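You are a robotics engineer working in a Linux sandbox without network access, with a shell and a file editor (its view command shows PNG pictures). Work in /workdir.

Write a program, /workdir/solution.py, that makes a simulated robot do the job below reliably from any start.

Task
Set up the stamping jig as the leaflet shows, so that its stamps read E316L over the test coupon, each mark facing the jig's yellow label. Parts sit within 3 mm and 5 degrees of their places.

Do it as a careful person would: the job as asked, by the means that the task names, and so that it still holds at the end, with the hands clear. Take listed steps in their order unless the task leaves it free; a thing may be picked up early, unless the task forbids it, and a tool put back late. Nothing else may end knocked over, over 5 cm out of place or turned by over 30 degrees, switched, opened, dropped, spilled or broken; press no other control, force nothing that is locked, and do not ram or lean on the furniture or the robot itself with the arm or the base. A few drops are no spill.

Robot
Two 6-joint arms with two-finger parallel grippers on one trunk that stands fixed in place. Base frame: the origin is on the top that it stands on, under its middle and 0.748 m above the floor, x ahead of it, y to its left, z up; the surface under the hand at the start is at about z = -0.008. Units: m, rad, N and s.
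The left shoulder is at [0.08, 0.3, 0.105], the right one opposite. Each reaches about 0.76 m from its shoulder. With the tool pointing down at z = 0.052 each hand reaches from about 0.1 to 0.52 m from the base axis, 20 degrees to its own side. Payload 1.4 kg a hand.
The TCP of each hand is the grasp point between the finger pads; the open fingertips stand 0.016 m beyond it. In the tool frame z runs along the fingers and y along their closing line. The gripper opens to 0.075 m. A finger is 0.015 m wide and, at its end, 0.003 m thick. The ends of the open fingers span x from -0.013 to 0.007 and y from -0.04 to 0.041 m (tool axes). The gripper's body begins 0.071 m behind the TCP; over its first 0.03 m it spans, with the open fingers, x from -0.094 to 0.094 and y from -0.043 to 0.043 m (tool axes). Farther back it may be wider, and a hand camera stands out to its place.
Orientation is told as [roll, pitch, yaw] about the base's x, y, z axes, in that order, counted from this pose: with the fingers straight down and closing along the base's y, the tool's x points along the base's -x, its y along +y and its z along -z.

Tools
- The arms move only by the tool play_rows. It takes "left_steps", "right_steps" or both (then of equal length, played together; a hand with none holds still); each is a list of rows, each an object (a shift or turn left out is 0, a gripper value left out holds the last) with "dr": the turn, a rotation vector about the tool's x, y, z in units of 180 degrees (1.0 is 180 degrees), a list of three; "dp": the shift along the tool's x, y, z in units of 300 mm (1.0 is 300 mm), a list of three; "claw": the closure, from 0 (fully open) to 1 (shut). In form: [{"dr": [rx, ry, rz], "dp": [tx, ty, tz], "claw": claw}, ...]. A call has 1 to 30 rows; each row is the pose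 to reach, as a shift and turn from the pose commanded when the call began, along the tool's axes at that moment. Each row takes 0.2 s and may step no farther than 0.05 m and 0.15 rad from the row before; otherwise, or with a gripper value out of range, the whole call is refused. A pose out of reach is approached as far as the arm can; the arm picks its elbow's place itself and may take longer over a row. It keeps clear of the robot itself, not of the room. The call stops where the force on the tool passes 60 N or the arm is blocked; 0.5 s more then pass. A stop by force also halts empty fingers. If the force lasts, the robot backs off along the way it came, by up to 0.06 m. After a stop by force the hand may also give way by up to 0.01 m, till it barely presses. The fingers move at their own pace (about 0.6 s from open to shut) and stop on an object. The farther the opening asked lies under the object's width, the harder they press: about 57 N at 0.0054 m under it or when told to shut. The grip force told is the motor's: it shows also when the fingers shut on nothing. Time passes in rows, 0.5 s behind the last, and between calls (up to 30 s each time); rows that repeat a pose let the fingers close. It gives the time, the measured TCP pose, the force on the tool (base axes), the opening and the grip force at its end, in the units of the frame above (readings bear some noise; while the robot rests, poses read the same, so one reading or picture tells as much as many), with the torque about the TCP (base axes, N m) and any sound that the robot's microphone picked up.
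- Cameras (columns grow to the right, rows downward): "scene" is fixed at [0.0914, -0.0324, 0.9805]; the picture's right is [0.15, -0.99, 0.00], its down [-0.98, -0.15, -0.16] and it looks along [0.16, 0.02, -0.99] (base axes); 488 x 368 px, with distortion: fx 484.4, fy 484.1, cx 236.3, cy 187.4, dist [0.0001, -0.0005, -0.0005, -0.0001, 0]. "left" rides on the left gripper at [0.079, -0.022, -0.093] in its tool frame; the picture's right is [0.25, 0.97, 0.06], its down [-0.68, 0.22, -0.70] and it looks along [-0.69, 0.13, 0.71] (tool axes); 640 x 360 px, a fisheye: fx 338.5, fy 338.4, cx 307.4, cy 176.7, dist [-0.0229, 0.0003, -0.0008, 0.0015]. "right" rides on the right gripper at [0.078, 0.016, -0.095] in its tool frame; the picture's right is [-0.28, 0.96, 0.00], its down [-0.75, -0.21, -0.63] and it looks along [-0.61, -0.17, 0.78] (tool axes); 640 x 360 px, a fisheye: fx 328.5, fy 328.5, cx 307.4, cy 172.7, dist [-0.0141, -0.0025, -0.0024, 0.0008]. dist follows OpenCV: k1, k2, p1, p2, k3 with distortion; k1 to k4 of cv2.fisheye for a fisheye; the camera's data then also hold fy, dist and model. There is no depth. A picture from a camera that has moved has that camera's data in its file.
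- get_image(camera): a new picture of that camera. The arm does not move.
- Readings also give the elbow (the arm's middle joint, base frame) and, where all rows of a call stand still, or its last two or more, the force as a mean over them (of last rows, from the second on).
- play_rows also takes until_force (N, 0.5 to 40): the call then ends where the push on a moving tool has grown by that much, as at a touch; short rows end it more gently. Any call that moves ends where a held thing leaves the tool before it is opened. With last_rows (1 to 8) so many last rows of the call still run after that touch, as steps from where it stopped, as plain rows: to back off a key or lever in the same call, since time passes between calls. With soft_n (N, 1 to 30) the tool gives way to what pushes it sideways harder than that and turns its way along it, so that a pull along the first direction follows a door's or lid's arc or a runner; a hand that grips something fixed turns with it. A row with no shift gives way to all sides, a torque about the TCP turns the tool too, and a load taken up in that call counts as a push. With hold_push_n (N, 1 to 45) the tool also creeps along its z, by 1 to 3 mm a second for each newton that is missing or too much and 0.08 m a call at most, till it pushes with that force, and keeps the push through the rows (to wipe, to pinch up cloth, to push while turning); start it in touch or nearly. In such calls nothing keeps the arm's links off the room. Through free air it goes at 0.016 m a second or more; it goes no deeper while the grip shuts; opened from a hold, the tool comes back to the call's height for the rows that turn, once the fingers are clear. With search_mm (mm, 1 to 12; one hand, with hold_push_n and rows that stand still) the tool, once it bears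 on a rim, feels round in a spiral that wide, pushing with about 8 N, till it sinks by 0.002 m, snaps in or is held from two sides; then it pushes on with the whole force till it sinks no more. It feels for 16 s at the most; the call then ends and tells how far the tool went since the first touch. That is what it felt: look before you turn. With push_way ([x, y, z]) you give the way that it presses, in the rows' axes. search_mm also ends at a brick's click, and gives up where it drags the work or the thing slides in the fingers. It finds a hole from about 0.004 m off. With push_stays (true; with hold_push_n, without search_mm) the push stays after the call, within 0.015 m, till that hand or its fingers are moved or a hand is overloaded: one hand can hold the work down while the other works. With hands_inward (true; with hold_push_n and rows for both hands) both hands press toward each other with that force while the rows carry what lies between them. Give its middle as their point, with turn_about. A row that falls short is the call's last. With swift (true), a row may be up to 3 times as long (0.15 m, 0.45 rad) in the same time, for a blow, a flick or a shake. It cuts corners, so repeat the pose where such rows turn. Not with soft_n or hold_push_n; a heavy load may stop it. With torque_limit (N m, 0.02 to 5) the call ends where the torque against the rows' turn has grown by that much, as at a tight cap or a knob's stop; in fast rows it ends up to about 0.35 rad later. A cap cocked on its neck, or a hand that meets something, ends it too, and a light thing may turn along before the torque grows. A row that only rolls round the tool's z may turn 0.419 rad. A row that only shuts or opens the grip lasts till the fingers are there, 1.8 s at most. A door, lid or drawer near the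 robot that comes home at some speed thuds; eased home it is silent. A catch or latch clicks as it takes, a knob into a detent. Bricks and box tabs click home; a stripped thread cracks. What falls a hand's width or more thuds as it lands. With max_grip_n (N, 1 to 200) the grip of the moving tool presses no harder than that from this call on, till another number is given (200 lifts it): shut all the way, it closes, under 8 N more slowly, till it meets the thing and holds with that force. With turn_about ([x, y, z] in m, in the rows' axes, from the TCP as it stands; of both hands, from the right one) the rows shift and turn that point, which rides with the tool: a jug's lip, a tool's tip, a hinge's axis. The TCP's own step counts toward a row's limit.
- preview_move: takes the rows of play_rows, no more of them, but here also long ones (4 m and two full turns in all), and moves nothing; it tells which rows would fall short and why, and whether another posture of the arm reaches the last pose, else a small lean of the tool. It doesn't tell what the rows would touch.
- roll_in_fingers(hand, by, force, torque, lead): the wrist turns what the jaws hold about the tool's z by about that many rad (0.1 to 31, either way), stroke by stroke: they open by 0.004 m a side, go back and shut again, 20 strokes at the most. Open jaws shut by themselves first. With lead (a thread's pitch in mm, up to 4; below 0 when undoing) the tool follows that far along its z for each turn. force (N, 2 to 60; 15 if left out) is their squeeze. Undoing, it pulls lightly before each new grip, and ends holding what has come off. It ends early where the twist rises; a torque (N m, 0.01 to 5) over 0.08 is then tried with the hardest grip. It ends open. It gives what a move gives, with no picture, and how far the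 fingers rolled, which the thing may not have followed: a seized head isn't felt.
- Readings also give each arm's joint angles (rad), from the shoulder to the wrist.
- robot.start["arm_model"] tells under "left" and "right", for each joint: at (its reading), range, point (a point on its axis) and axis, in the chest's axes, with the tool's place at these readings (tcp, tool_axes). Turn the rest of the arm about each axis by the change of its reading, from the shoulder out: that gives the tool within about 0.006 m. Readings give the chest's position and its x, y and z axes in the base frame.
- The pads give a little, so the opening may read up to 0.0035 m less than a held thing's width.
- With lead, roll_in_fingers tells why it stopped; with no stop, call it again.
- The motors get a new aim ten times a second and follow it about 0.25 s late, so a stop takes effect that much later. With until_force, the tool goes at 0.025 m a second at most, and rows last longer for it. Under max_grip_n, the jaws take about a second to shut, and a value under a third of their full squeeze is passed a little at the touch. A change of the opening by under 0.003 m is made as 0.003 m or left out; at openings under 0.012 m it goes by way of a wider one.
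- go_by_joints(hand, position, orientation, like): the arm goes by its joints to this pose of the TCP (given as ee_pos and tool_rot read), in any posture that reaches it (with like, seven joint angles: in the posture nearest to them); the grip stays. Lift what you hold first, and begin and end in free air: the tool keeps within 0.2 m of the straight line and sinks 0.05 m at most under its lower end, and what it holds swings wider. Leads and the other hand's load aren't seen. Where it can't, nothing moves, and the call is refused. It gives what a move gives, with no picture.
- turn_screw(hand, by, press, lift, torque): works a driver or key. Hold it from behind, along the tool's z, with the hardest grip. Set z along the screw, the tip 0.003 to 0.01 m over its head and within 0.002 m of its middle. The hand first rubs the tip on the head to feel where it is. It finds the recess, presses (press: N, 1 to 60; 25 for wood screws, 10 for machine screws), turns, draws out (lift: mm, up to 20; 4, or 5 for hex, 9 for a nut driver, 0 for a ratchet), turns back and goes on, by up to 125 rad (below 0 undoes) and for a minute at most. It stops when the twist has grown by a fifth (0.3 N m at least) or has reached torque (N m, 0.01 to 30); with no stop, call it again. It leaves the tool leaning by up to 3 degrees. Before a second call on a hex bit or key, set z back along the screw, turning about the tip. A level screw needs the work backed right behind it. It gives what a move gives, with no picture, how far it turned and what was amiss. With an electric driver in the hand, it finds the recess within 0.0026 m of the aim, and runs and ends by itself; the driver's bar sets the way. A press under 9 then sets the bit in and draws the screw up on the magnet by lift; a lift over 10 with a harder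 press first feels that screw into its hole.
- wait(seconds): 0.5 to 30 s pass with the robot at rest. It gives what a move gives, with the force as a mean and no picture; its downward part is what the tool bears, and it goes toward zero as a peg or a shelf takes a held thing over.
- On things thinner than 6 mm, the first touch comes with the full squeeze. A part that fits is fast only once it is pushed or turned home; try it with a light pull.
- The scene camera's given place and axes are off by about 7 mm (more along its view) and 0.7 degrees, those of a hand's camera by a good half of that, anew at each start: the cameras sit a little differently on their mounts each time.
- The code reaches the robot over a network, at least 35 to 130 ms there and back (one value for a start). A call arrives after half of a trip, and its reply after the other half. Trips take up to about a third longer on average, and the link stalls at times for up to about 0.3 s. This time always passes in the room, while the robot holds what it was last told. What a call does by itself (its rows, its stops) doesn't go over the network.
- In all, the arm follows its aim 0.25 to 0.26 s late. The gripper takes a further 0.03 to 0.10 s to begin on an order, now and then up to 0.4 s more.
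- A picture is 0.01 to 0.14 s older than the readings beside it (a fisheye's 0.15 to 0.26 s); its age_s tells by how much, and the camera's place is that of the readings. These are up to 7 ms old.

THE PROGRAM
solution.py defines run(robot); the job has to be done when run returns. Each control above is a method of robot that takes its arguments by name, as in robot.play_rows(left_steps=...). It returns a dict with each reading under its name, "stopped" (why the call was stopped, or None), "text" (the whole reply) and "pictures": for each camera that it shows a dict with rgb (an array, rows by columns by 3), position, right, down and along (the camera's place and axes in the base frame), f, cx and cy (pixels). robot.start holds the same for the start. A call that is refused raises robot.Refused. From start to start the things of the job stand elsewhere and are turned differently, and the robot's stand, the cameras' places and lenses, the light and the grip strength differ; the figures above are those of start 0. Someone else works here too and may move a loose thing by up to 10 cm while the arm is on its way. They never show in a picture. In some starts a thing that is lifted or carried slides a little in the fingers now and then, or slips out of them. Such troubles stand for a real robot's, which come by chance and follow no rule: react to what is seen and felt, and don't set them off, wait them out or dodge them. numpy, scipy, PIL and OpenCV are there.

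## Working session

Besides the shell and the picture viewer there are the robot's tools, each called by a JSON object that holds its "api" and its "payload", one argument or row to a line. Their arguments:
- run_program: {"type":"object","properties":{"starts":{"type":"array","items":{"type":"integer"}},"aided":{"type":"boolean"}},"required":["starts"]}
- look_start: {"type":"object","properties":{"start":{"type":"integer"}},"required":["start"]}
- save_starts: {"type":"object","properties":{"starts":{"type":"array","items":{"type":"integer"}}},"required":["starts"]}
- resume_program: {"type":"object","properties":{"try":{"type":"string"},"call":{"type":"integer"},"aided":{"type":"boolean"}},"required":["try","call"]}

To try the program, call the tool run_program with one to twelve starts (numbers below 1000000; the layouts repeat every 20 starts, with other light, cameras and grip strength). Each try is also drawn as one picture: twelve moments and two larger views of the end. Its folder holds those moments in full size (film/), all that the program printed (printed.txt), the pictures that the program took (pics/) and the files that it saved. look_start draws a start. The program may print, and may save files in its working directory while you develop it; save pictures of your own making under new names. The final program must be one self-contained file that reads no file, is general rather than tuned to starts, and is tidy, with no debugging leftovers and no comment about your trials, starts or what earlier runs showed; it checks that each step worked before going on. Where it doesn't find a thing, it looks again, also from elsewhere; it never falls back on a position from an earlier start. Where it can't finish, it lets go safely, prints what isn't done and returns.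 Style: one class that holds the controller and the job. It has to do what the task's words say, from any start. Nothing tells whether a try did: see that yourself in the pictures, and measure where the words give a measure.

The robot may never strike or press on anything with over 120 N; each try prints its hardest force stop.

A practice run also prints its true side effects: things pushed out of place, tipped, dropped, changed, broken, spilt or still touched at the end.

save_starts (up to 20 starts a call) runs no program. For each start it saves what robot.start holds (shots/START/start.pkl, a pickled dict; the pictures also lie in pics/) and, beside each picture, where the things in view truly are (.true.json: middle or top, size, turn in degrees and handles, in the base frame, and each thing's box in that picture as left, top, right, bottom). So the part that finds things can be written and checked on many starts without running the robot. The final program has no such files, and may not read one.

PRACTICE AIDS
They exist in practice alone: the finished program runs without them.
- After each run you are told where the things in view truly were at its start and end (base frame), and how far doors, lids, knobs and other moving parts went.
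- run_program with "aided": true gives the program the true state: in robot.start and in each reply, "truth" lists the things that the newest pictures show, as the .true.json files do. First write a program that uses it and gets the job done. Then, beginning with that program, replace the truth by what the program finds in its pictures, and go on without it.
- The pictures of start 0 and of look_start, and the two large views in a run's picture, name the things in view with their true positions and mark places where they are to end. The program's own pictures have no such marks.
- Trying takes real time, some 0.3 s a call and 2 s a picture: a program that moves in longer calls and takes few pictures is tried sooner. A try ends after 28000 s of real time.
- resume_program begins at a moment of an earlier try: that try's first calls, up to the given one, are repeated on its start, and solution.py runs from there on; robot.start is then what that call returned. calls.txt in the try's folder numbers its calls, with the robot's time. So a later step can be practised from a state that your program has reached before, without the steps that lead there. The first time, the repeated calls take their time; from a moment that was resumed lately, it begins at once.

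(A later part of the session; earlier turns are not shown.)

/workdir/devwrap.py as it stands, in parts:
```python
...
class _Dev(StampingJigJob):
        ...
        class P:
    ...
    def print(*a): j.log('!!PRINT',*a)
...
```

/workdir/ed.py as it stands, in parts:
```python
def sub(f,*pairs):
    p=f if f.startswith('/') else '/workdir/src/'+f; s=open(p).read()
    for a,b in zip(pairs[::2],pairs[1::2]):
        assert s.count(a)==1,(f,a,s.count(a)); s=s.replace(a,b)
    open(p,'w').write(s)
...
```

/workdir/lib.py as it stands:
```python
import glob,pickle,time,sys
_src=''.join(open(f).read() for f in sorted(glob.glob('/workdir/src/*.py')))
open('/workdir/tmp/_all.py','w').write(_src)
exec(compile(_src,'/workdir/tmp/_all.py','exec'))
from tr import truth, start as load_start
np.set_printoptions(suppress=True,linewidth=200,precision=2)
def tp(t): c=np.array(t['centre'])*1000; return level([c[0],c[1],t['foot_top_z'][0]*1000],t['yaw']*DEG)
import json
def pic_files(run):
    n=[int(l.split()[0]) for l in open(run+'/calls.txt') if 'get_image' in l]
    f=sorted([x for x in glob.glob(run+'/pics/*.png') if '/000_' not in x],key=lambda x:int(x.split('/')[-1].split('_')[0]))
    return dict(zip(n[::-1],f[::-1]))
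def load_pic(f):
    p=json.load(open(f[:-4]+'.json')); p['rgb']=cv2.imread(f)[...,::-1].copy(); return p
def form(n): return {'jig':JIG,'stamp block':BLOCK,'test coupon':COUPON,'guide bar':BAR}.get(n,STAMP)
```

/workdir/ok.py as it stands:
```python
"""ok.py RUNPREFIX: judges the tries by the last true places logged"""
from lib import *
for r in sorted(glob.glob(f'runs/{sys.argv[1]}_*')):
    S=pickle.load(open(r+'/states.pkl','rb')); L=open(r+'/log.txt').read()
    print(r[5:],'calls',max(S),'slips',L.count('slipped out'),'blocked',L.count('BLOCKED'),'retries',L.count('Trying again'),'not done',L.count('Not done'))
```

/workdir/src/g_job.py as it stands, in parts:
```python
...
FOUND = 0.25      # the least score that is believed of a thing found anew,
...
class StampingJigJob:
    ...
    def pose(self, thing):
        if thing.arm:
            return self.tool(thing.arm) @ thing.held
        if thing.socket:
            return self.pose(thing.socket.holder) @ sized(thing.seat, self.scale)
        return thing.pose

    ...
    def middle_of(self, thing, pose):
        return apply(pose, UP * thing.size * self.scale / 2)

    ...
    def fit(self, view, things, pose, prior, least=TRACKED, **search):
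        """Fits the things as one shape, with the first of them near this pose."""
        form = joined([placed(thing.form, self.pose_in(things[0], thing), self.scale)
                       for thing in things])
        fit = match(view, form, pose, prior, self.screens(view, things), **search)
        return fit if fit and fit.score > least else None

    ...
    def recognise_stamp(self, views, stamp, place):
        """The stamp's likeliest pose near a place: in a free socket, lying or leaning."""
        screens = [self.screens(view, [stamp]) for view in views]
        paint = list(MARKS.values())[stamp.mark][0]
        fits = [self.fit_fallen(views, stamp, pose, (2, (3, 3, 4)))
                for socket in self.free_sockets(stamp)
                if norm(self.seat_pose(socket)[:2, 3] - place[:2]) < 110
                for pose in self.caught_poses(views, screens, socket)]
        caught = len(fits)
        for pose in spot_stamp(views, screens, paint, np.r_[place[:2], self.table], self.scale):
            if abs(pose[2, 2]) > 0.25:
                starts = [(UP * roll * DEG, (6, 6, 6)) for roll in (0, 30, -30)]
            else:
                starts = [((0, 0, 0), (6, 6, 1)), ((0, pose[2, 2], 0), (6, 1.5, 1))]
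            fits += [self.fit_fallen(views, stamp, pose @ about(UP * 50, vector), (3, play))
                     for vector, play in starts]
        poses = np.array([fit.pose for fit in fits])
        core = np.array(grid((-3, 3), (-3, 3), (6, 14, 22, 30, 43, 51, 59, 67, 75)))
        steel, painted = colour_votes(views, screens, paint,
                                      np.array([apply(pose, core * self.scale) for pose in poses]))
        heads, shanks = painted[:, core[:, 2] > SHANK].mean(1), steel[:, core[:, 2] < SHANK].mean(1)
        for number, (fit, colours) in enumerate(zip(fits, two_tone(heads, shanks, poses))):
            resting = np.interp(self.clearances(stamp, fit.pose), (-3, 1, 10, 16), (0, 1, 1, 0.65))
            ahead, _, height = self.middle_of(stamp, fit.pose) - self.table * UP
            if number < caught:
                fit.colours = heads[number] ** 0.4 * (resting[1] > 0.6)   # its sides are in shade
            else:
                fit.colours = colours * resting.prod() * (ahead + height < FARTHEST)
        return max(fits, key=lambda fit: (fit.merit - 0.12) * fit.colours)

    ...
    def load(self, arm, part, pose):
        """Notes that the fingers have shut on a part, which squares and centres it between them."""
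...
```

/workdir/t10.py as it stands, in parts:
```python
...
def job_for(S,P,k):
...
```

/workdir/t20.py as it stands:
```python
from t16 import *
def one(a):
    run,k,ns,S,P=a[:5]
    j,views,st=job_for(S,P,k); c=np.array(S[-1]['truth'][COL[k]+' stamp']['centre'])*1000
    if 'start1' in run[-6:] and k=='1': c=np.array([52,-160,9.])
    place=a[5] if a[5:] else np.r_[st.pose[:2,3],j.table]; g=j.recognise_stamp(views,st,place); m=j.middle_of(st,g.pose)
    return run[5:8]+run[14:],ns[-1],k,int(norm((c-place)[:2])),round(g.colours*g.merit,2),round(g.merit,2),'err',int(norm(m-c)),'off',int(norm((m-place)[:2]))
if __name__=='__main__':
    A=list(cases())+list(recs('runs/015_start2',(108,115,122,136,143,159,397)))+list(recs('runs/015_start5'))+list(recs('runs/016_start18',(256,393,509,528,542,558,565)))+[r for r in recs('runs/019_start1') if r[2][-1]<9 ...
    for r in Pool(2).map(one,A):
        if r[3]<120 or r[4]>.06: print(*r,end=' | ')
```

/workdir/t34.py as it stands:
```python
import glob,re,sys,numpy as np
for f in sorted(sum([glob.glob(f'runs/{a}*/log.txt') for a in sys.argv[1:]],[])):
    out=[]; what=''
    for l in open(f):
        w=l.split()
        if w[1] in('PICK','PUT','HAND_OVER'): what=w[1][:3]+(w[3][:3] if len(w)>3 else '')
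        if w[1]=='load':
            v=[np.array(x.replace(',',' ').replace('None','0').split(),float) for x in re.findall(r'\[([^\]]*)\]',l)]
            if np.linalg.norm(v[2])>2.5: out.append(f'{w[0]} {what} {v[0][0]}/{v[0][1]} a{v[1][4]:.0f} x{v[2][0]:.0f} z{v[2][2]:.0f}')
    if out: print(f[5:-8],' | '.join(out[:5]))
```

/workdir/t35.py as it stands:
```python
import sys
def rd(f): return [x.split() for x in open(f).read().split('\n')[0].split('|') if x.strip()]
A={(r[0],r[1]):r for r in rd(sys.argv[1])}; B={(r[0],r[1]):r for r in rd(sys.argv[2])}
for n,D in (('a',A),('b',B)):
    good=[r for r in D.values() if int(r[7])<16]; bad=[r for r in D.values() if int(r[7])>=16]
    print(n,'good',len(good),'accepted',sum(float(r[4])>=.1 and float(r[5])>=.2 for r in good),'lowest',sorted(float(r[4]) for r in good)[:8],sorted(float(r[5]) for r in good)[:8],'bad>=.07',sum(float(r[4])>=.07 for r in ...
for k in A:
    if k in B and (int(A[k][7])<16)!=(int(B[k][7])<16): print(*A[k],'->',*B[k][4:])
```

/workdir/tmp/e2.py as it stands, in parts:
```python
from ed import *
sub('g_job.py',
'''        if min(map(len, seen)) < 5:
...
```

View /workdir/tmp/a.png

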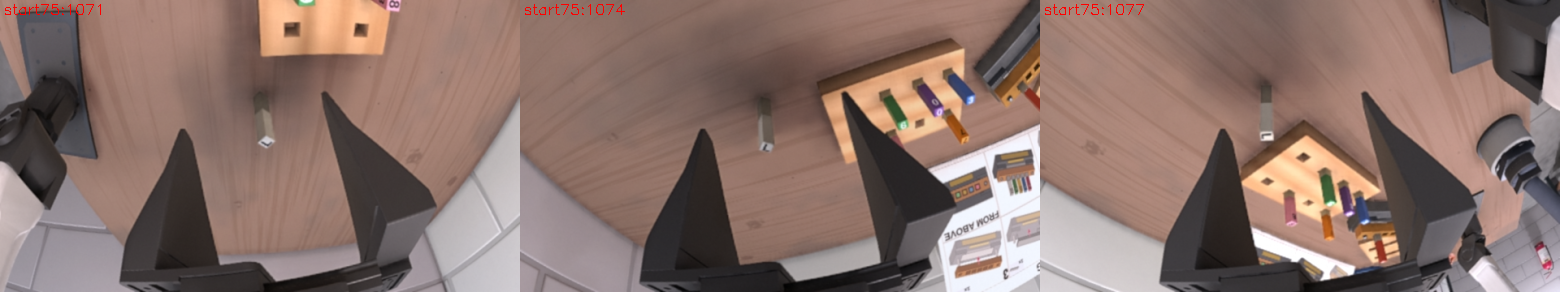

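```bash
cd /workdir && PYTHONPATH=. python3 - <<'E'
from ed import *
sub('g_job.py', '''            if number < caught:
''', '''            if number < caught or (fit.pose[2, 2] > 0.99 and resting[0] == 1):
''')
E
./build.sh; cat t16.py | head -14; time python3 t20.py > tmp/t20_c.txt; python3 t35.py tmp/t20_b.txt tmp/t20_c.txt
python3 - <<'E'
from t16 import *
run='runs/029_start75'; S=pickle.load(open(run+'/states.pkl','rb')); P=pic_files(run)
for ns,place in (((1071,1074,1077),(295,-268,17)),((1081,1084,1088),(190,-300,17))):
    j,views,st=job_for([S[n] for n in ns],[P[n] for n in ns],'L'); g=j.recognise_stamp(views,st,np.array(place,float)); print(g.colours,g.merit,j.middle_of(st,g.pose),g.pose[:3,2])
E
```

```text
from t10 import *
from multiprocessing import Pool
def recs(run,calls=None):
    S=pickle.load(open(run+'/states.pkl','rb')); P=pic_files(run)
    for l in open(run+'/log.txt'):
        w=l.replace('[',' ').replace(']',' ').split()
        if len(w)>1 and w[1]=='RECOGNISED' and (not calls or int(w[0]) in calls):
            ns=[n for n in S if n<=int(w[0])][-3:]; yield run,w[3],ns,[S[n] for n in ns],[P[n] for n in ns],np.array(w[4:7],float)
def one(a):
    run,k,ns,S,P=a[:5]
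    j,views,st=job_for(S,P,k); c=np.array(S[-1]['truth'][COL[k]+' stamp']['centre'])*1000
    t0=time.process_time(); place=a[5] if a[5:] else np.r_[st.pose[:2,3],j.table]; g=j.recognise_stamp(views,st,place)
    return f"{run[5:]} {ns[-1]} {k} d{norm((c-place)[:2]):.0f}: {g.colours:.2f} {g.merit:.2f} {(apply(g.pose,UP*40*j.scale)-c).round()} {np.degrees(np.arcsin(g.pose[2,1:3])).round()} {time.process_time()-t0:.0f}s"
if __name__=='__main__':
a good 58 accepted 56 lowest [0.08, 0.08, 0.11, 0.12, 0.13, 0.13, 0.13, 0.14] [0.27, 0.3, 0.31, 0.32, 0.32, 0.32, 0.33, 0.33] bad>=.07 17 bad>=.1 [(0.1, 0.23), (0.1, 0.25), (0.11, 0.24), (0.12, 0.28), (0.15, 0.28)]
b good 58 accepted 56 lowest [0.08, 0.08, 0.11, 0.12, 0.13, 0.13, 0.13, 0.14] [0.27, 0.3, 0.31, 0.32, 0.32, 0.32, 0.33, 0.33] bad>=.07 21 bad>=.1 [(0.1, 0.23), (0.1, 0.23), (0.1, 0.25), (0.11, 0.22), (0.11, 0.24), (0.12, 0.28), (0.15, 0.28)]
0.6228797919083415 0.3511056924912371 [ 310.97 -278.05   34.09] [-0.02  0.01  1.  ]
0.1594222896400314 0.27801452753445405 [ 310.21 -278.19   64.92] [-0.01 -0.02 -1.  ]
real	7m13.865s
user	13m36.458s
sys	0m4.618s
```

```bash
cd /workdir && PYTHONPATH=. python3 - <<'E'
from ed import *
sub('g_job.py', '''            if number < caught or (fit.pose[2, 2] > 0.99 and resting[0] == 1):
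''', '''            stands_free = fit.pose[2, 2] > 0.99 and resting[0] == 1 and fit.merit > FOUND
            if number < caught or stands_free:
''')
E
./build.sh; awk 'length>100' src/*.py; for s in 70 78; do ./ev.sh 029_start$s 380 700 1800; done
```

```text
 389 PICK L| 403 PUT L hole 4| 422 INSPECT| 434 INSPECT|

 390 !!PRINT Trying again: something is in the way of the left hand.| 391 PICK 6| 411 PUT 6 hole 3| 431 !!MOVED block 45 0| 431 PICK 1| 435 ! block is not where it was.| 435 LOCATE block| 442 !!MOVED block 41 4| 442 PICK 1| 445 ! block is not where it was.| 445 LOCATE block| 455 PICK 1| 469 PUT 1 hole 2| 485 !!PRINT Trying again: something is in the way of the right hand.| 486 PUT 1 slot 2| 505 !!MOVED block 43 0| 505 PICK 1| 508 ! block is not where it was.| 508 LOCATE block| 515 PICK 1| 529 !!MOVED jig 17 0| 529 PUT 1 hole 2| 549 PICK 3| 565 PUT 3 slot 5| 590 PICK 3| 605 !!MOVED jig 46 2| 605 PUT 3 hole 1| 609 ! jig is not where it was.| 609 LOCATE jig| 616 PUT 3 hole 1| 639 PICK E| 654 PUT E hole 0| 673 INSPECT|
```

{"api": "run_program", "payload": {
  "starts": [75,79,80,81,82,83,84,85,86,95]
}}

```text
start 75: the simulator could not run this start; take another

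start 79: the simulator could not run this start; take another

start 80: the simulator could not run this start; take another

start 81: the simulator could not run this start; take another

start 82: the simulator could not run this start; take another

start 83: the simulator could not run this start; take another

start 84: the simulator could not run this start; take another

start 85: the simulator could not run this start; take another

start 86: the simulator could not run this start; take another

start 95: the simulator could not run this start; take another
```

```bash
cd /workdir; df -h . /tmp | cat; free -m; du -sh runs tmp shots; ls -d runs/030* 2>/dev/null; ps aux --sort=-%cpu | head -5 | cut -c1-160; python3 -c "import solution; print(solution.run)"; wc -c solution.py
```

```text
Filesystem      Size  Used Avail Use% Mounted on
/dev/vda        252G  7.4G   74G  10% /
/dev/vda        252G  7.4G   74G  10% /
               total        used        free      shared  buff/cache   available
Mem:            3987         406        3300          13         540        3580
Swap:              0           0           0
5.7G	runs
170M	tmp
110M	shots
USER       PID %CPU %MEM    VSZ   RSS TTY      STAT START   TIME COMMAND
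root      7565  0.3  0.0      0     0 ?        I    13:55   1:48 [kdamond.0]
root         1  0.3  0.3  68068 14796 ?        S<Ll Jan04   4:32 /process_api --firecracker-init --addr 0.0.0.0:2024 --max-ws-buffer-size 32768 --block-local-co
root     12040  0.0  0.0      0     0 ?        I    20:24   0:01 [kworker/1:0-mm_percpu_wq]
<function run at 0x7f4f71e45620>
109357 solution.py
```

{"api": "run_program", "payload": {
  "starts": [87,88]
}}

```text
start 87: the program ran to its end; ended at 1010 s after 465 calls; force stops 0; side effects: none; picture: runs/031_start87/film.png
truly, at the start (base frame, m): stamping jig base middle [0.285, 0.02, 0.027], turned 5.0 degrees; test coupon middle [0.248, 0.185, 0.02], turned -96.0 degrees; guide bar middle [0.328, 0.187, 0.026], turned 90.0 degrees; green stamp middle [0.222, -0.234, 0.037], turned 89.0 degrees; white stamp middle [0.225, -0.151, 0.037], turned 84.0 degrees; blue stamp middle [0.286, -0.278, 0.037], turned 89.0 degrees; yellow stamp middle [0.288, -0.194, 0.037], turned 89.0 degrees; red stamp middle [0.221, -0.276, 0.037], turned 89.0 degrees; pink stamp middle [0.287, -0.236, 0.037], turned -91.0 degrees; turntable base middle [0.396, 0.386, 0.041], turned -115.0 degrees; stamp block middle [0.255, -0.214, 0.01], turned -91.0 degrees; purple stamp middle [0.223, -0.192, 0.037], turned -91.0 degrees; orange stamp middle [0.29, -0.152, 0.037], turned -91.0 degrees; guide board middle [0.279, 0.204, 0.007], turned -94.0 degrees; leaflet middle [0.505, -0.062, 0.129], turned -100.0 degrees; blanket middle [0.298, 0.602, 0.018], its own corners [[0.216, 0.6, 0.0], [0.318, 0.536, -0.003], [0.382, 0.507, -0.003], [0.354, 0.689, -0.003]], 18% lying open
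truly, at the end (base frame, m): stamping jig base middle [0.285, 0.02, 0.027], turned 5.0 degrees; test coupon middle [0.285, 0.019, 0.027], turned 5.0 degrees; guide bar middle [0.285, 0.02, 0.042], turned -175.0 degrees; green stamp middle [0.303, 0.021, 0.069], turned 6.0 degrees; white stamp middle [0.322, 0.023, 0.069], turned 5.0 degrees; blue stamp middle [0.266, 0.018, 0.069], turned 4.0 degrees; yellow stamp middle [0.285, 0.019, 0.069], turned 5.0 degrees; red stamp middle [0.248, 0.017, 0.069], turned 5.0 degrees; pink stamp middle [0.287, -0.236, 0.037], turned -91.0 degrees; turntable base middle [0.396, 0.386, 0.041], turned -115.0 degrees; stamp block middle [0.255, -0.214, 0.01], turned -91.0 degrees; purple stamp middle [0.223, -0.192, 0.037], turned -91.0 degrees; guide board middle [0.279, 0.204, 0.007], turned -94.0 degrees; blanket middle [0.298, 0.602, 0.018], its own corners [[0.216, 0.6, 0.0], [0.318, 0.536, -0.003], [0.382, 0.507, -0.003], [0.354, 0.689, -0.003]], 18% lying open; orange stamp middle [0.289, -0.152, 0.037], turned -91.0 degrees; leaflet middle [0.505, -0.062, 0.129], turned -100.0 degrees

start 88: the program ran to its end; ended at 768 s after 375 calls; force stops 0; side effects: none; picture: runs/031_start88/film.png
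truly, at the start (base frame, m): stamping jig base middle [0.342, -0.034, 0.021], turned 177.0 degrees; test coupon middle [0.302, 0.157, 0.016], turned 82.0 degrees; guide bar middle [0.389, 0.155, 0.021], turned -103.0 degrees; green stamp middle [0.24, -0.233, 0.031], turned 75.0 degrees; white stamp middle [0.229, -0.273, 0.031], turned 75.0 degrees; blue stamp middle [0.262, -0.152, 0.031], turned 75.0 degrees; yellow stamp middle [0.313, -0.209, 0.031], turned 75.0 degrees; red stamp middle [0.292, -0.29, 0.031], turned 75.0 degrees; pink stamp middle [0.302, -0.249, 0.031], turned -105.0 degrees; turntable base middle [0.505, 0.314, 0.036], turned -98.0 degrees; orange stamp middle [0.324, -0.169, 0.031], turned -105.0 degrees; stamp block middle [0.277, -0.221, 0.005], turned -105.0 degrees; guide board middle [0.34, 0.152, 0.001], turned -98.0 degrees; purple stamp middle [0.251, -0.193, 0.031], turned -105.0 degrees; leaflet middle [0.567, -0.15, 0.123], turned -105.0 degrees; blanket middle [0.445, 0.556, 0.012], its own corners [[0.364, 0.568, -0.006], [0.455, 0.488, -0.008], [0.514, 0.449, -0.008], [0.514, 0.634, -0.008]], 18% lying open
truly, at the end (base frame, m): stamping jig base middle [0.342, -0.034, 0.021], turned 177.0 degrees; test coupon middle [0.342, -0.034, 0.021], turned 177.0 degrees; guide bar middle [0.342, -0.034, 0.036], turned -4.0 degrees; green stamp middle [0.323, -0.033, 0.063], turned 177.0 degrees; white stamp middle [0.305, -0.032, 0.063], turned 176.0 degrees; blue stamp middle [0.36, -0.036, 0.063], turned 177.0 degrees; yellow stamp middle [0.341, -0.034, 0.063], turned 177.0 degrees; red stamp middle [0.378, -0.037, 0.063], turned 177.0 degrees; pink stamp middle [0.302, -0.249, 0.031], turned -105.0 degrees; stamp block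 middle [0.277, -0.221, 0.005], turned -105.0 degrees; purple stamp middle [0.251, -0.193, 0.031], turned -105.0 degrees; orange stamp middle [0.324, -0.169, 0.031], turned -105.0 degrees; blanket middle [0.445, 0.556, 0.012], its own corners [[0.364, 0.568, -0.006], [0.455, 0.488, -0.008], [0.514, 0.449, -0.008], [0.514, 0.634, -0.008]], 18% lying open; guide board middle [0.34, 0.152, 0.001], turned -98.0 degrees; turntable base middle [0.505, 0.314, 0.036], turned -98.0 degrees; leaflet middle [0.567, -0.15, 0.123], turned -105.0 degrees
```

{"api": "run_program", "payload": {
  "starts": [75,79,80,81,82,83,84,85,86,95]
}}

```text
start 75: the program ran to its end; ended at 731 s after 360 calls; force stops 0; side effects: none; picture: runs/032_start75/film.png
truly, at the start (base frame, m): stamping jig base middle [0.251, 0.091, 0.025], turned 142.0 degrees; test coupon middle [0.24, 0.296, 0.018], turned 92.0 degrees; guide bar middle [0.32, 0.277, 0.023], turned 92.0 degrees; green stamp middle [0.304, -0.133, 0.036], turned 110.0 degrees; white stamp middle [0.355, -0.074, 0.036], turned 107.0 degrees; blue stamp middle [0.279, -0.052, 0.036], turned 107.0 degrees; yellow stamp middle [0.379, -0.155, 0.036], turned -69.0 degrees; red stamp middle [0.316, -0.174, 0.036], turned 102.0 degrees; leaflet middle [0.545, 0.208, 0.127], turned -77.0 degrees; guide board middle [0.271, 0.296, 0.004], turned -91.0 degrees; pink stamp middle [0.367, -0.115, 0.036], turned -73.0 degrees; stamp block middle [0.329, -0.104, 0.008], turned -73.0 degrees; turntable base middle [0.409, 0.508, 0.043], turned -86.0 degrees; purple stamp middle [0.292, -0.093, 0.036], turned -73.0 degrees; orange stamp middle [0.342, -0.034, 0.036], turned -73.0 degrees
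truly, at the end (base frame, m): stamping jig base middle [0.251, 0.091, 0.025], turned 142.0 degrees; test coupon middle [0.251, 0.091, 0.025], turned -38.0 degrees; guide bar middle [0.252, 0.091, 0.04], turned -38.0 degrees; green stamp middle [0.237, 0.102, 0.068], turned 141.0 degrees; white stamp middle [0.222, 0.114, 0.068], turned 142.0 degrees; blue stamp middle [0.266, 0.079, 0.068], turned 141.0 degrees; yellow stamp middle [0.251, 0.091, 0.068], turned 141.0 degrees; red stamp middle [0.281, 0.068, 0.068], turned 141.0 degrees; guide board middle [0.271, 0.296, 0.004], turned -91.0 degrees; turntable base middle [0.409, 0.508, 0.043], turned -86.0 degrees; blanket middle [0.157, 0.684, 0.016], its own corners [[0.078, 0.661, -0.003], [0.194, 0.626, -0.005], [0.264, 0.616, -0.005], [0.188, 0.784, -0.005]], 18% lying open; purple stamp middle [0.292, -0.093, 0.036], turned -73.0 degrees; pink stamp middle [0.367, -0.114, 0.036], turned -73.0 degrees; stamp block middle [0.329, -0.104, 0.008], turned -73.0 degrees; leaflet middle [0.545, 0.208, 0.127], turned -77.0 degrees; orange stamp middle [0.343, -0.033, 0.036], turned -73.0 degrees

start 79: the program ran to its end; ended at 913 s after 430 calls; force stops 0; side effects: none; picture: runs/032_start79/film.png
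truly, at the start (base frame, m): stamping jig base middle [0.238, -0.002, 0.028], turned -4.0 degrees; test coupon middle [0.267, 0.261, 0.021], turned -109.0 degrees; guide bar middle [0.337, 0.227, 0.026], turned 80.0 degrees; green stamp middle [0.205, -0.111, 0.039], turned 69.0 degrees; white stamp middle [0.25, -0.173, 0.039], turned 69.0 degrees; blue stamp middle [0.22, -0.251, 0.039], turned 69.0 degrees; yellow stamp middle [0.16, -0.228, 0.039], turned 69.0 degrees; red stamp middle [0.175, -0.189, 0.039], turned 69.0 degrees; pink stamp middle [0.235, -0.212, 0.039], turned -111.0 degrees; guide board middle [0.307, 0.249, 0.007], turned -106.0 degrees; stamp block middle [0.212, -0.181, 0.012], turned -111.0 degrees; orange stamp middle [0.265, -0.134, 0.039], turned -111.0 degrees; turntable base middle [0.555, 0.346, 0.042], turned -139.0 degrees; purple stamp middle [0.19, -0.15, 0.039], turned -111.0 degrees; leaflet middle [0.474, -0.119, 0.13], turned -90.0 degrees; blanket middle [0.431, 0.605, 0.019], its own corners [[0.35, 0.621, 0.001], [0.436, 0.536, -0.001], [0.493, 0.494, -0.001], [0.504, 0.678, -0.001]], 18% lying open
truly, at the end (base frame, m): stamping jig base middle [0.238, -0.002, 0.028], turned -4.0 degrees; test coupon middle [0.238, -0.003, 0.028], turned 176.0 degrees; guide bar middle [0.238, -0.002, 0.043], turned -4.0 degrees; green stamp middle [0.257, -0.003, 0.07], turned -5.0 degrees; white stamp middle [0.275, -0.005, 0.07], turned -4.0 degrees; blue stamp middle [0.219, -0.001, 0.07], turned -4.0 degrees; yellow stamp middle [0.238, -0.002, 0.07], turned -4.0 degrees; red stamp middle [0.201, 0.0, 0.07], turned -5.0 degrees; pink stamp middle [0.235, -0.212, 0.039], turned -111.0 degrees; guide board middle [0.307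, 0.249, 0.007], turned -106.0 degrees; stamp block middle [0.212, -0.181, 0.012], turned -111.0 degrees; purple stamp middle [0.19, -0.15, 0.039], turned -111.0 degrees; orange stamp middle [0.265, -0.134, 0.039], turned -111.0 degrees; blanket middle [0.431, 0.605, 0.019], its own corners [[0.35, 0.621, 0.001], [0.436, 0.536, -0.001], [0.493, 0.494, -0.001], [0.504, 0.678, -0.001]], 18% lying open; turntable base middle [0.555, 0.346, 0.042], turned -139.0 degrees; leaflet middle [0.474, -0.119, 0.13], turned -90.0 degrees

start 80: the program ran to its end; ended at 743 s after 349 calls; force stops 0; side effects: none; picture: runs/032_start80/film.png
truly, at the start (base frame, m): stamping jig base middle [0.247, 0.008, 0.023], turned -7.0 degrees; test coupon middle [0.223, 0.258, 0.014], turned 99.0 degrees; guide bar middle [0.314, 0.25, 0.021], turned -85.0 degrees; green stamp middle [0.277, -0.173, 0.034], turned 81.0 degrees; white stamp middle [0.27, -0.215, 0.034], turned 81.0 degrees; blue stamp middle [0.337, -0.226, 0.034], turned 81.0 degrees; yellow stamp middle [0.291, -0.087, 0.034], turned 81.0 degrees; red stamp middle [0.351, -0.141, 0.034], turned 81.0 degrees; pink stamp middle [0.344, -0.184, 0.034], turned -99.0 degrees; turntable base middle [0.45, 0.416, 0.039], turned -112.0 degrees; guide board middle [0.274, 0.234, 0.001], turned -90.0 degrees; stamp block middle [0.314, -0.157, 0.006], turned -99.0 degrees; purple stamp middle [0.284, -0.13, 0.034], turned -99.0 degrees; orange stamp middle [0.358, -0.098, 0.034], turned -99.0 degrees; leaflet middle [0.557, 0.108, 0.125], turned -82.0 degrees; blanket middle [0.227, 0.623, 0.014], its own corners [[0.146, 0.607, -0.005], [0.258, 0.561, -0.007], [0.326, 0.544, -0.007], [0.267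, 0.719, -0.007]], 18% lying open
truly, at the end (base frame, m): stamping jig base middle [0.247, 0.008, 0.023], turned -7.0 degrees; test coupon middle [0.247, 0.008, 0.024], turned 173.0 degrees; guide bar middle [0.247, 0.008, 0.039], turned -7.0 degrees; green stamp middle [0.266, 0.006, 0.067], turned -7.0 degrees; white stamp middle [0.285, 0.003, 0.067], turned -7.0 degrees; blue stamp middle [0.228, 0.01, 0.067], turned -7.0 degrees; yellow stamp middle [0.247, 0.008, 0.067], turned -7.0 degrees; red stamp middle [0.209, 0.012, 0.067], turned -7.0 degrees; guide board middle [0.274, 0.234, 0.001], turned -90.0 degrees; blanket middle [0.227, 0.623, 0.014], its own corners [[0.146, 0.607, -0.005], [0.258, 0.561, -0.007], [0.326, 0.544, -0.007], [0.267, 0.719, -0.007]], 18% lying open; turntable base middle [0.45, 0.416, 0.039], turned -112.0 degrees; pink stamp middle [0.344, -0.184, 0.034], turned -99.0 degrees; stamp block middle [0.314, -0.157, 0.006], turned -99.0 degrees; purple stamp middle [0.284, -0.13, 0.034], turned -99.0 degrees; orange stamp middle [0.358, -0.098, 0.034], turned -99.0 degrees; leaflet middle [0.557, 0.108, 0.125], turned -82.0 degrees

start 81: the program ran to its end; ended at 817 s after 405 calls; force stops 0; side effects: none; picture: runs/032_start81/film.png
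truly, at the start (base frame, m): stamping jig base middle [0.21, 0.011, 0.033], turned -20.0 degrees; test coupon middle [0.226, 0.181, 0.024], turned 87.0 degrees; guide bar middle [0.28, 0.193, 0.029], turned -82.0 degrees; green stamp middle [0.216, -0.236, 0.045], turned 82.0 degrees; white stamp middle [0.28, -0.292, 0.045], turned -98.0 degrees; blue stamp middle [0.209, -0.282, 0.045], turned 82.0 degrees; yellow stamp middle [0.294, -0.201, 0.045], turned 82.0 degrees; red stamp middle [0.229, -0.144, 0.045], turned -11.0 degrees; pink stamp middle [0.287, -0.246, 0.045], turned -98.0 degrees; turntable base middle [0.482, 0.388, 0.047], turned -66.0 degrees; orange stamp middle [0.3, -0.155, 0.045], turned -98.0 degrees; leaflet middle [0.503, -0.139, 0.132], turned -82.0 degrees; stamp block middle [0.255, -0.218, 0.015], turned -98.0 degrees; guide board middle [0.266, 0.179, 0.009], turned -93.0 degrees; purple stamp middle [0.222, -0.19, 0.045], turned -98.0 degrees; blanket middle [0.296, 0.581, 0.021], its own corners [[0.213, 0.58, 0.003], [0.316, 0.515, 0.0], [0.38, 0.487, 0.0], [0.352, 0.669, 0.0]], 18% lying open
truly, at the end (base frame, m): stamping jig base middle [0.21, 0.011, 0.033], turned -20.0 degrees; test coupon middle [0.21, 0.01, 0.034], turned 160.0 degrees; guide bar middle [0.21, 0.011, 0.05], turned -20.0 degrees; green stamp middle [0.229, 0.003, 0.08], turned -19.0 degrees; white stamp middle [0.249, -0.004, 0.08], turned -20.0 degrees; blue stamp middle [0.191, 0.018, 0.08], turned -22.0 degrees; yellow stamp middle [0.21, 0.011, 0.08], turned -21.0 degrees; red stamp middle [0.172, 0.025, 0.08], turned -20.0 degrees; pink stamp middle [0.287, -0.247, 0.045], turned -98.0 degrees; stamp block middle [0.254, -0.218, 0.015], turned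 -98.0 degrees; purple stamp middle [0.222, -0.19, 0.045], turned -98.0 degrees; blanket middle [0.296, 0.581, 0.021], its own corners [[0.213, 0.58, 0.003], [0.316, 0.515, 0.0], [0.38, 0.487, 0.0], [0.352, 0.669, 0.0]], 18% lying open; orange stamp middle [0.3, -0.155, 0.045], turned -98.0 degrees; guide board middle [0.266, 0.179, 0.009], turned -93.0 degrees; turntable base middle [0.482, 0.388, 0.047], turned -66.0 degrees; leaflet middle [0.503, -0.139, 0.132], turned -82.0 degrees

start 82: the program ran to its end; ended at 737 s after 360 calls; force stops 0; side effects: none; picture: runs/032_start82/film.png
truly, at the start (base frame, m): stamping jig base middle [0.258, 0.056, 0.026], turned 97.0 degrees; test coupon middle [0.28, 0.265, 0.019], turned 90.0 degrees; guide bar middle [0.358, 0.247, 0.024], turned 94.0 degrees; green stamp middle [0.35, -0.128, 0.038], turned 84.0 degrees; white stamp middle [0.286, -0.078, 0.038], turned 84.0 degrees; blue stamp middle [0.342, -0.216, 0.038], turned 84.0 degrees; yellow stamp middle [0.278, -0.165, 0.038], turned 81.0 degrees; red stamp middle [0.273, -0.209, 0.038], turned 178.0 degrees; guide board middle [0.306, 0.264, 0.004], turned -96.0 degrees; pink stamp middle [0.346, -0.172, 0.038], turned -96.0 degrees; stamp block middle [0.314, -0.147, 0.009], turned -96.0 degrees; turntable base middle [0.502, 0.444, 0.038], turned -132.0 degrees; purple stamp middle [0.282, -0.121, 0.038], turned -96.0 degrees; orange stamp middle [0.354, -0.084, 0.038], turned -96.0 degrees; leaflet middle [0.556, 0.012, 0.127], turned -103.0 degrees; blanket middle [0.328, 0.668, 0.016], its own corners [[0.246, 0.664, -0.002], [0.351, 0.603, -0.005], [0.416, 0.576, -0.005], [0.381, 0.758, -0.005]], 18% lying open
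truly, at the end (base frame, m): stamping jig base middle [0.258, 0.056, 0.026], turned 97.0 degrees; test coupon middle [0.258, 0.056, 0.027], turned 97.0 degrees; guide bar middle [0.258, 0.056, 0.042], turned 97.0 degrees; green stamp middle [0.256, 0.075, 0.071], turned 97.0 degrees; white stamp middle [0.254, 0.095, 0.071], turned 96.0 degrees; blue stamp middle [0.261, 0.037, 0.071], turned 96.0 degrees; yellow stamp middle [0.258, 0.056, 0.071], turned 96.0 degrees; red stamp middle [0.263, 0.018, 0.071], turned 97.0 degrees; guide board middle [0.306, 0.264, 0.004], turned -96.0 degrees; pink stamp middle [0.346, -0.172, 0.038], turned -96.0 degrees; stamp block middle [0.314, -0.147, 0.009], turned -96.0 degrees; purple stamp middle [0.282, -0.121, 0.038], turned -96.0 degrees; blanket middle [0.328, 0.668, 0.016], its own corners [[0.246, 0.664, -0.002], [0.351, 0.603, -0.005], [0.416, 0.576, -0.005], [0.381, 0.758, -0.005]], 18% lying open; turntable base middle [0.502, 0.444, 0.038], turned -132.0 degrees; orange stamp middle [0.354, -0.084, 0.038], turned -96.0 degrees

start 83: the program ran to its end; ended at 942 s after 456 calls; force stops 0; side effects: none; picture: runs/032_start83/film.png
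truly, at the start (base frame, m): stamping jig base middle [0.336, 0.101, 0.031], turned -104.0 degrees; test coupon middle [0.255, 0.346, 0.024], turned 83.0 degrees; guide bar middle [0.317, 0.332, 0.029], turned -81.0 degrees; green stamp middle [0.231, -0.028, 0.043], turned 82.0 degrees; white stamp middle [0.218, -0.121, 0.043], turned -5.0 degrees; blue stamp middle [0.211, -0.167, 0.043], turned 172.0 degrees; yellow stamp middle [0.296, -0.084, 0.043], turned 82.0 degrees; red stamp middle [0.283, -0.177, 0.043], turned 83.0 degrees; guide board middle [0.282, 0.334, 0.008], turned -107.0 degrees; pink stamp middle [0.29, -0.131, 0.043], turned -98.0 degrees; turntable base middle [0.507, 0.461, 0.045], turned -145.0 degrees; stamp block middle [0.257, -0.102, 0.013], turned -98.0 degrees; leaflet middle [0.577, 0.091, 0.13], turned -92.0 degrees; orange stamp middle [0.303, -0.038, 0.043], turned -98.0 degrees; purple stamp middle [0.224, -0.074, 0.043], turned -98.0 degrees; blanket middle [0.388, 0.709, 0.019], its own corners [[0.306, 0.716, 0.0], [0.401, 0.642, -0.002], [0.463, 0.607, -0.002], [0.452, 0.791, -0.002]], 18% lying open
truly, at the end (base frame, m): stamping jig base middle [0.336, 0.101, 0.031], turned -104.0 degrees; test coupon middle [0.336, 0.101, 0.031], turned -103.0 degrees; guide bar middle [0.336, 0.101, 0.048], turned -104.0 degrees; green stamp middle [0.331, 0.08, 0.078], turned -104.0 degrees; white stamp middle [0.326, 0.061, 0.078], turned -104.0 degrees; blue stamp middle [0.341, 0.121, 0.078], turned -104.0 degrees; yellow stamp middle [0.336, 0.101, 0.078], turned -104.0 degrees; red stamp middle [0.346, 0.141, 0.078], turned -104.0 degrees; guide board middle [0.282, 0.334, 0.008], turned -107.0 degrees; pink stamp middle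 [0.29, -0.131, 0.043], turned -98.0 degrees; stamp block middle [0.257, -0.102, 0.013], turned -98.0 degrees; turntable base middle [0.507, 0.461, 0.045], turned -145.0 degrees; purple stamp middle [0.224, -0.074, 0.043], turned -98.0 degrees; blanket middle [0.388, 0.709, 0.019], its own corners [[0.306, 0.716, 0.0], [0.401, 0.642, -0.002], [0.463, 0.607, -0.002], [0.452, 0.791, -0.002]], 18% lying open; orange stamp middle [0.302, -0.038, 0.043], turned -98.0 degrees

start 84: the program ran to its end; ended at 781 s after 385 calls; force stops 0; side effects: none; picture: runs/032_start84/film.png
truly, at the start (base frame, m): stamping jig base middle [0.295, -0.013, 0.024], turned 4.0 degrees; test coupon middle [0.258, 0.242, 0.019], turned 100.0 degrees; guide bar middle [0.328, 0.244, 0.024], turned -75.0 degrees; green stamp middle [0.304, -0.258, 0.035], turned 101.0 degrees; white stamp middle [0.37, -0.245, 0.035], turned -167.0 degrees; blue stamp middle [0.279, -0.131, 0.035], turned 101.0 degrees; yellow stamp middle [0.296, -0.216, 0.035], turned 101.0 degrees; red stamp middle [0.353, -0.161, 0.035], turned 101.0 degrees; pink stamp middle [0.361, -0.203, 0.035], turned -79.0 degrees; guide board middle [0.295, 0.247, 0.004], turned -82.0 degrees; stamp block middle [0.324, -0.188, 0.008], turned -79.0 degrees; purple stamp middle [0.287, -0.174, 0.035], turned -79.0 degrees; orange stamp middle [0.345, -0.118, 0.035], turned -79.0 degrees; turntable base middle [0.497, 0.478, 0.036], turned -44.0 degrees; leaflet middle [0.61, -0.033, 0.126], turned -82.0 degrees; blanket middle [0.286, 0.633, 0.015], its own corners [[0.205, 0.622, -0.004], [0.314, 0.57, -0.006], [0.381, 0.549, -0.006], [0.332, 0.727, -0.006]], 18% lying open
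truly, at the end (base frame, m): stamping jig base middle [0.295, -0.013, 0.024], turned 4.0 degrees; test coupon middle [0.296, -0.012, 0.025], turned -176.0 degrees; guide bar middle [0.295, -0.013, 0.04], turned 5.0 degrees; green stamp middle [0.314, -0.011, 0.068], turned 5.0 degrees; white stamp middle [0.333, -0.01, 0.068], turned 5.0 degrees; blue stamp middle [0.276, -0.014, 0.068], turned 5.0 degrees; yellow stamp middle [0.295, -0.013, 0.068], turned 5.0 degrees; red stamp middle [0.257, -0.016, 0.068], turned 5.0 degrees; guide board middle [0.295, 0.247, 0.004], turned -82.0 degrees; purple stamp middle [0.287, -0.174, 0.035], turned -79.0 degrees; pink stamp middle [0.361, -0.203, 0.035], turned -79.0 degrees; stamp block middle [0.324, -0.188, 0.008], turned -79.0 degrees; blanket middle [0.286, 0.633, 0.015], its own corners [[0.205, 0.622, -0.004], [0.314, 0.57, -0.006], [0.381, 0.549, -0.006], [0.332, 0.727, -0.006]], 18% lying open; orange stamp middle [0.345, -0.118, 0.035], turned -79.0 degrees; turntable base middle [0.497, 0.478, 0.036], turned -44.0 degrees

start 85: the program ran to its end; ended at 805 s after 384 calls; force stops 0; side effects: none; picture: runs/032_start85/film.png
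truly, at the start (base frame, m): stamping jig base middle [0.203, 0.07, 0.034], turned 9.0 degrees; test coupon middle [0.19, 0.285, 0.025], turned 106.0 degrees; guide bar middle [0.291, 0.279, 0.026], turned -52.0 degrees; green stamp middle [0.263, -0.09, 0.046], turned 99.0 degrees; white stamp middle [0.36, -0.22, 0.046], turned 99.0 degrees; blue stamp middle [0.344, -0.125, 0.046], turned 99.0 degrees; yellow stamp middle [0.278, -0.185, 0.046], turned 99.0 degrees; red stamp middle [0.286, -0.232, 0.046], turned 99.0 degrees; pink stamp middle [0.352, -0.173, 0.046], turned -81.0 degrees; stamp block middle [0.311, -0.155, 0.016], turned -81.0 degrees; turntable base middle [0.381, 0.457, 0.045], turned -100.0 degrees; guide board middle [0.231, 0.283, 0.009], turned -92.0 degrees; purple stamp middle [0.271, -0.138, 0.046], turned -81.0 degrees; orange stamp middle [0.336, -0.078, 0.046], turned -81.0 degrees; leaflet middle [0.557, 0.089, 0.132], turned -85.0 degrees; blanket middle [0.2, 0.663, 0.021], its own corners [[0.119, 0.646, 0.003], [0.233, 0.602, 0.0], [0.301, 0.587, 0.001], [0.238, 0.76, 0.0]], 18% lying open
truly, at the end (base frame, m): stamping jig base middle [0.203, 0.07, 0.034], turned 9.0 degrees; test coupon middle [0.203, 0.07, 0.035], turned -172.0 degrees; guide bar middle [0.203, 0.07, 0.052], turned 9.0 degrees; green stamp middle [0.224, 0.074, 0.083], turned 10.0 degrees; white stamp middle [0.245, 0.077, 0.083], turned 9.0 degrees; blue stamp middle [0.182, 0.067, 0.083], turned 9.0 degrees; yellow stamp middle [0.203, 0.07, 0.083], turned 9.0 degrees; red stamp middle [0.161, 0.064, 0.083], turned 8.0 degrees; guide board middle [0.23, 0.283, 0.009], turned -92.0 degrees; turntable base middle [0.381, 0.457, 0.045], turned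 -100.0 degrees; pink stamp middle [0.352, -0.173, 0.046], turned -81.0 degrees; purple stamp middle [0.27, -0.138, 0.046], turned -81.0 degrees; blanket middle [0.2, 0.663, 0.021], its own corners [[0.119, 0.646, 0.003], [0.233, 0.602, 0.0], [0.301, 0.587, 0.001], [0.238, 0.76, 0.0]], 18% lying open; stamp block middle [0.311, -0.155, 0.016], turned -81.0 degrees; orange stamp middle [0.336, -0.078, 0.046], turned -81.0 degrees

start 86: the program ran to its end; ended at 707 s after 340 calls; force stops 0; side effects: none; picture: runs/032_start86/film.png
truly, at the start (base frame, m): stamping jig base middle [0.279, 0.168, 0.028], turned -131.0 degrees; test coupon middle [0.416, 0.361, 0.023], turned -134.0 degrees; guide bar middle [0.452, 0.319, 0.028], turned 42.0 degrees; green stamp middle [0.235, 0.018, 0.039], turned -125.0 degrees; white stamp middle [0.18, -0.046, 0.039], turned 50.0 degrees; blue stamp middle [0.153, -0.078, 0.039], turned -44.0 degrees; yellow stamp middle [0.257, -0.056, 0.039], turned 50.0 degrees; red stamp middle [0.203, -0.121, 0.039], turned 50.0 degrees; guide board middle [0.445, 0.333, 0.008], turned -134.0 degrees; pink stamp middle [0.23, -0.088, 0.039], turned -130.0 degrees; orange stamp middle [0.285, -0.024, 0.039], turned -130.0 degrees; stamp block middle [0.219, -0.051, 0.012], turned -130.0 degrees; leaflet middle [0.558, -0.003, 0.13], turned -126.0 degrees; purple stamp middle [0.208, -0.014, 0.039], turned -130.0 degrees; turntable base middle [0.72, 0.441, 0.041], turned -87.0 degrees; blanket middle [0.632, 0.653, 0.019], its own corners [[0.558, 0.69, 0.001], [0.619, 0.585, -0.001], [0.663, 0.53, -0.001], [0.722, 0.705, -0.001]], 18% lying open
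truly, at the end (base frame, m): stamping jig base middle [0.279, 0.168, 0.028], turned -131.0 degrees; test coupon middle [0.279, 0.168, 0.029], turned -131.0 degrees; guide bar middle [0.279, 0.168, 0.043], turned 49.0 degrees; green stamp middle [0.267, 0.153, 0.071], turned -130.0 degrees; white stamp middle [0.254, 0.139, 0.071], turned -130.0 degrees; blue stamp middle [0.291, 0.182, 0.071], turned -131.0 degrees; yellow stamp middle [0.279, 0.167, 0.071], turned -131.0 degrees; red stamp middle [0.303, 0.196, 0.071], turned -132.0 degrees; guide board middle [0.445, 0.333, 0.008], turned -134.0 degrees; pink stamp middle [0.23, -0.088, 0.039], turned -130.0 degrees; stamp block middle [0.219, -0.051, 0.012], turned -130.0 degrees; orange stamp middle [0.285, -0.024, 0.039], turned -130.0 degrees; purple stamp middle [0.208, -0.014, 0.039], turned -130.0 degrees

start 95: the program ran to its end; ended at 747 s after 363 calls; force stops 0; side effects: none; picture: runs/032_start95/film.png
truly, at the start (base frame, m): stamping jig base middle [0.251, 0.091, 0.025], turned 142.0 degrees; test coupon middle [0.24, 0.296, 0.018], turned 92.0 degrees; guide bar middle [0.32, 0.277, 0.023], turned 92.0 degrees; green stamp middle [0.304, -0.133, 0.036], turned 110.0 degrees; white stamp middle [0.355, -0.074, 0.036], turned 107.0 degrees; blue stamp middle [0.279, -0.052, 0.036], turned 107.0 degrees; yellow stamp middle [0.379, -0.155, 0.036], turned -69.0 degrees; red stamp middle [0.316, -0.174, 0.036], turned 102.0 degrees; leaflet middle [0.545, 0.208, 0.127], turned -77.0 degrees; guide board middle [0.271, 0.296, 0.004], turned -91.0 degrees; pink stamp middle [0.367, -0.115, 0.036], turned -73.0 degrees; stamp block middle [0.329, -0.104, 0.008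], turned -73.0 degrees; turntable base middle [0.409, 0.508, 0.043], turned -86.0 degrees; purple stamp middle [0.292, -0.093, 0.036], turned -73.0 degrees; orange stamp middle [0.342, -0.034, 0.036], turned -73.0 degrees
truly, at the end (base frame, m): stamping jig base middle [0.251, 0.091, 0.025], turned 142.0 degrees; test coupon middle [0.252, 0.091, 0.025], turned 142.0 degrees; guide bar middle [0.252, 0.091, 0.04], turned -38.0 degrees; green stamp middle [0.237, 0.102, 0.068], turned 142.0 degrees; white stamp middle [0.222, 0.114, 0.068], turned 142.0 degrees; blue stamp middle [0.266, 0.079, 0.068], turned 142.0 degrees; yellow stamp middle [0.252, 0.09, 0.068], turned 142.0 degrees; red stamp middle [0.281, 0.068, 0.068], turned 142.0 degrees; guide board middle [0.271, 0.296, 0.004], turned -91.0 degrees; turntable base middle [0.409, 0.508, 0.043], turned -86.0 degrees; blanket middle [0.157, 0.684, 0.016], its own corners [[0.078, 0.661, -0.003], [0.194, 0.626, -0.005], [0.264, 0.616, -0.005], [0.188, 0.784, -0.005]], 18% lying open; purple stamp middle [0.291, -0.093, 0.036], turned -73.0 degrees; pink stamp middle [0.367, -0.115, 0.036], turned -73.0 degrees; stamp block middle [0.329, -0.104, 0.008], turned -73.0 degrees; leaflet middle [0.545, 0.208, 0.127], turned -77.0 degrees; orange stamp middle [0.342, -0.034, 0.036], turned -73.0 degrees
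```

```bash
cd /workdir && python3 ok.py 031; python3 ok.py 032; grep -H "!!PRINT" runs/03[12]_*/log.txt | cut -c1-140; python3 t34.py 031 032; python3 t39.py 031 032 | grep stamp
```

```text
031_start87 calls 463 slips 1 blocked 0 retries 1 not done 0
031_start88 calls 373 slips 0 blocked 1 retries 0 not done 0
032_start75 calls 358 slips 0 blocked 0 retries 0 not done 0
032_start79 calls 428 slips 0 blocked 1 retries 0 not done 0
032_start80 calls 347 slips 0 blocked 1 retries 0 not done 0
032_start81 calls 403 slips 0 blocked 0 retries 0 not done 0
032_start82 calls 358 slips 0 blocked 0 retries 0 not done 0
032_start83 calls 454 slips 0 blocked 1 retries 1 not done 0
032_start84 calls 383 slips 0 blocked 2 retries 0 not done 0
032_start85 calls 382 slips 0 blocked 2 retries 0 not done 0
032_start86 calls 338 slips 0 blocked 0 retries 0 not done 0
032_start95 calls 361 slips 0 blocked 0 retries 0 not done 0
runs/031_start87/log.txt: 236  !!PRINT Trying again: the stamp 1 has slipped out of the fingers.
runs/032_start83/log.txt: 247  !!PRINT Trying again: something is in the way of the left hand.
031_start87 124 PUTbar 0.32/0.48 a-2 x-0 z3 | 164 PICL 0.25/0.34 a1 x-1 z-3 | 297 HAN 0.3/0.37 a1 x1 z3 | 385 PIC3 0.35/0.44 a-0 x2 z-2
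032_start75 128 PUTbar 0.43/0.49 a-1 x0 z3
032_start79 157 PICbar 0.26/0.38 a1 x2 z-2 | 272 PIC1 0.46/0.56 a-0 x1 z-2 | 354 PUT3 0.36/0.4 a0 x2 z2
032_start80 175 PUTL 0.25/0.3 a3 x3 z-3 | 177 PUTL 0.27/0.32 a-4 x-4 z2 | 206 PIC1 0.23/0.31 a1 x-0 z-4
032_start81 336 PICE 0.18/0.44 a-0 x-4 z23
032_start82 291 PUT1 0.45/0.51 a-2 x-2 z2
032_start84 89 PICcou 0.34/0.45 a-1 x-2 z3 | 282 PIC1 0.2/0.35 a3 x4 z-4 | 290 PUT1 0.31/0.41 a-4 x-4 z3Traceback (most recent call last):
  File "/workdir/t39.py", line 29, in <module>
    if B: print(kind,down,lab,len(B),'d',np.percentile([r[5] for r in B],(50,100)),'score',np.round(np.percentile([r[7][0] for r in B],(5,50)),2)*100,'moved>2.5:',sum(norm(r[8])>2.5 for r in B),'>1.2',sum(norm(r[8])>1.2 for r in B))
                                                                                                                   ~~~~^^^
IndexError: index 0 is out of bounds for axis 0 with size 0
```

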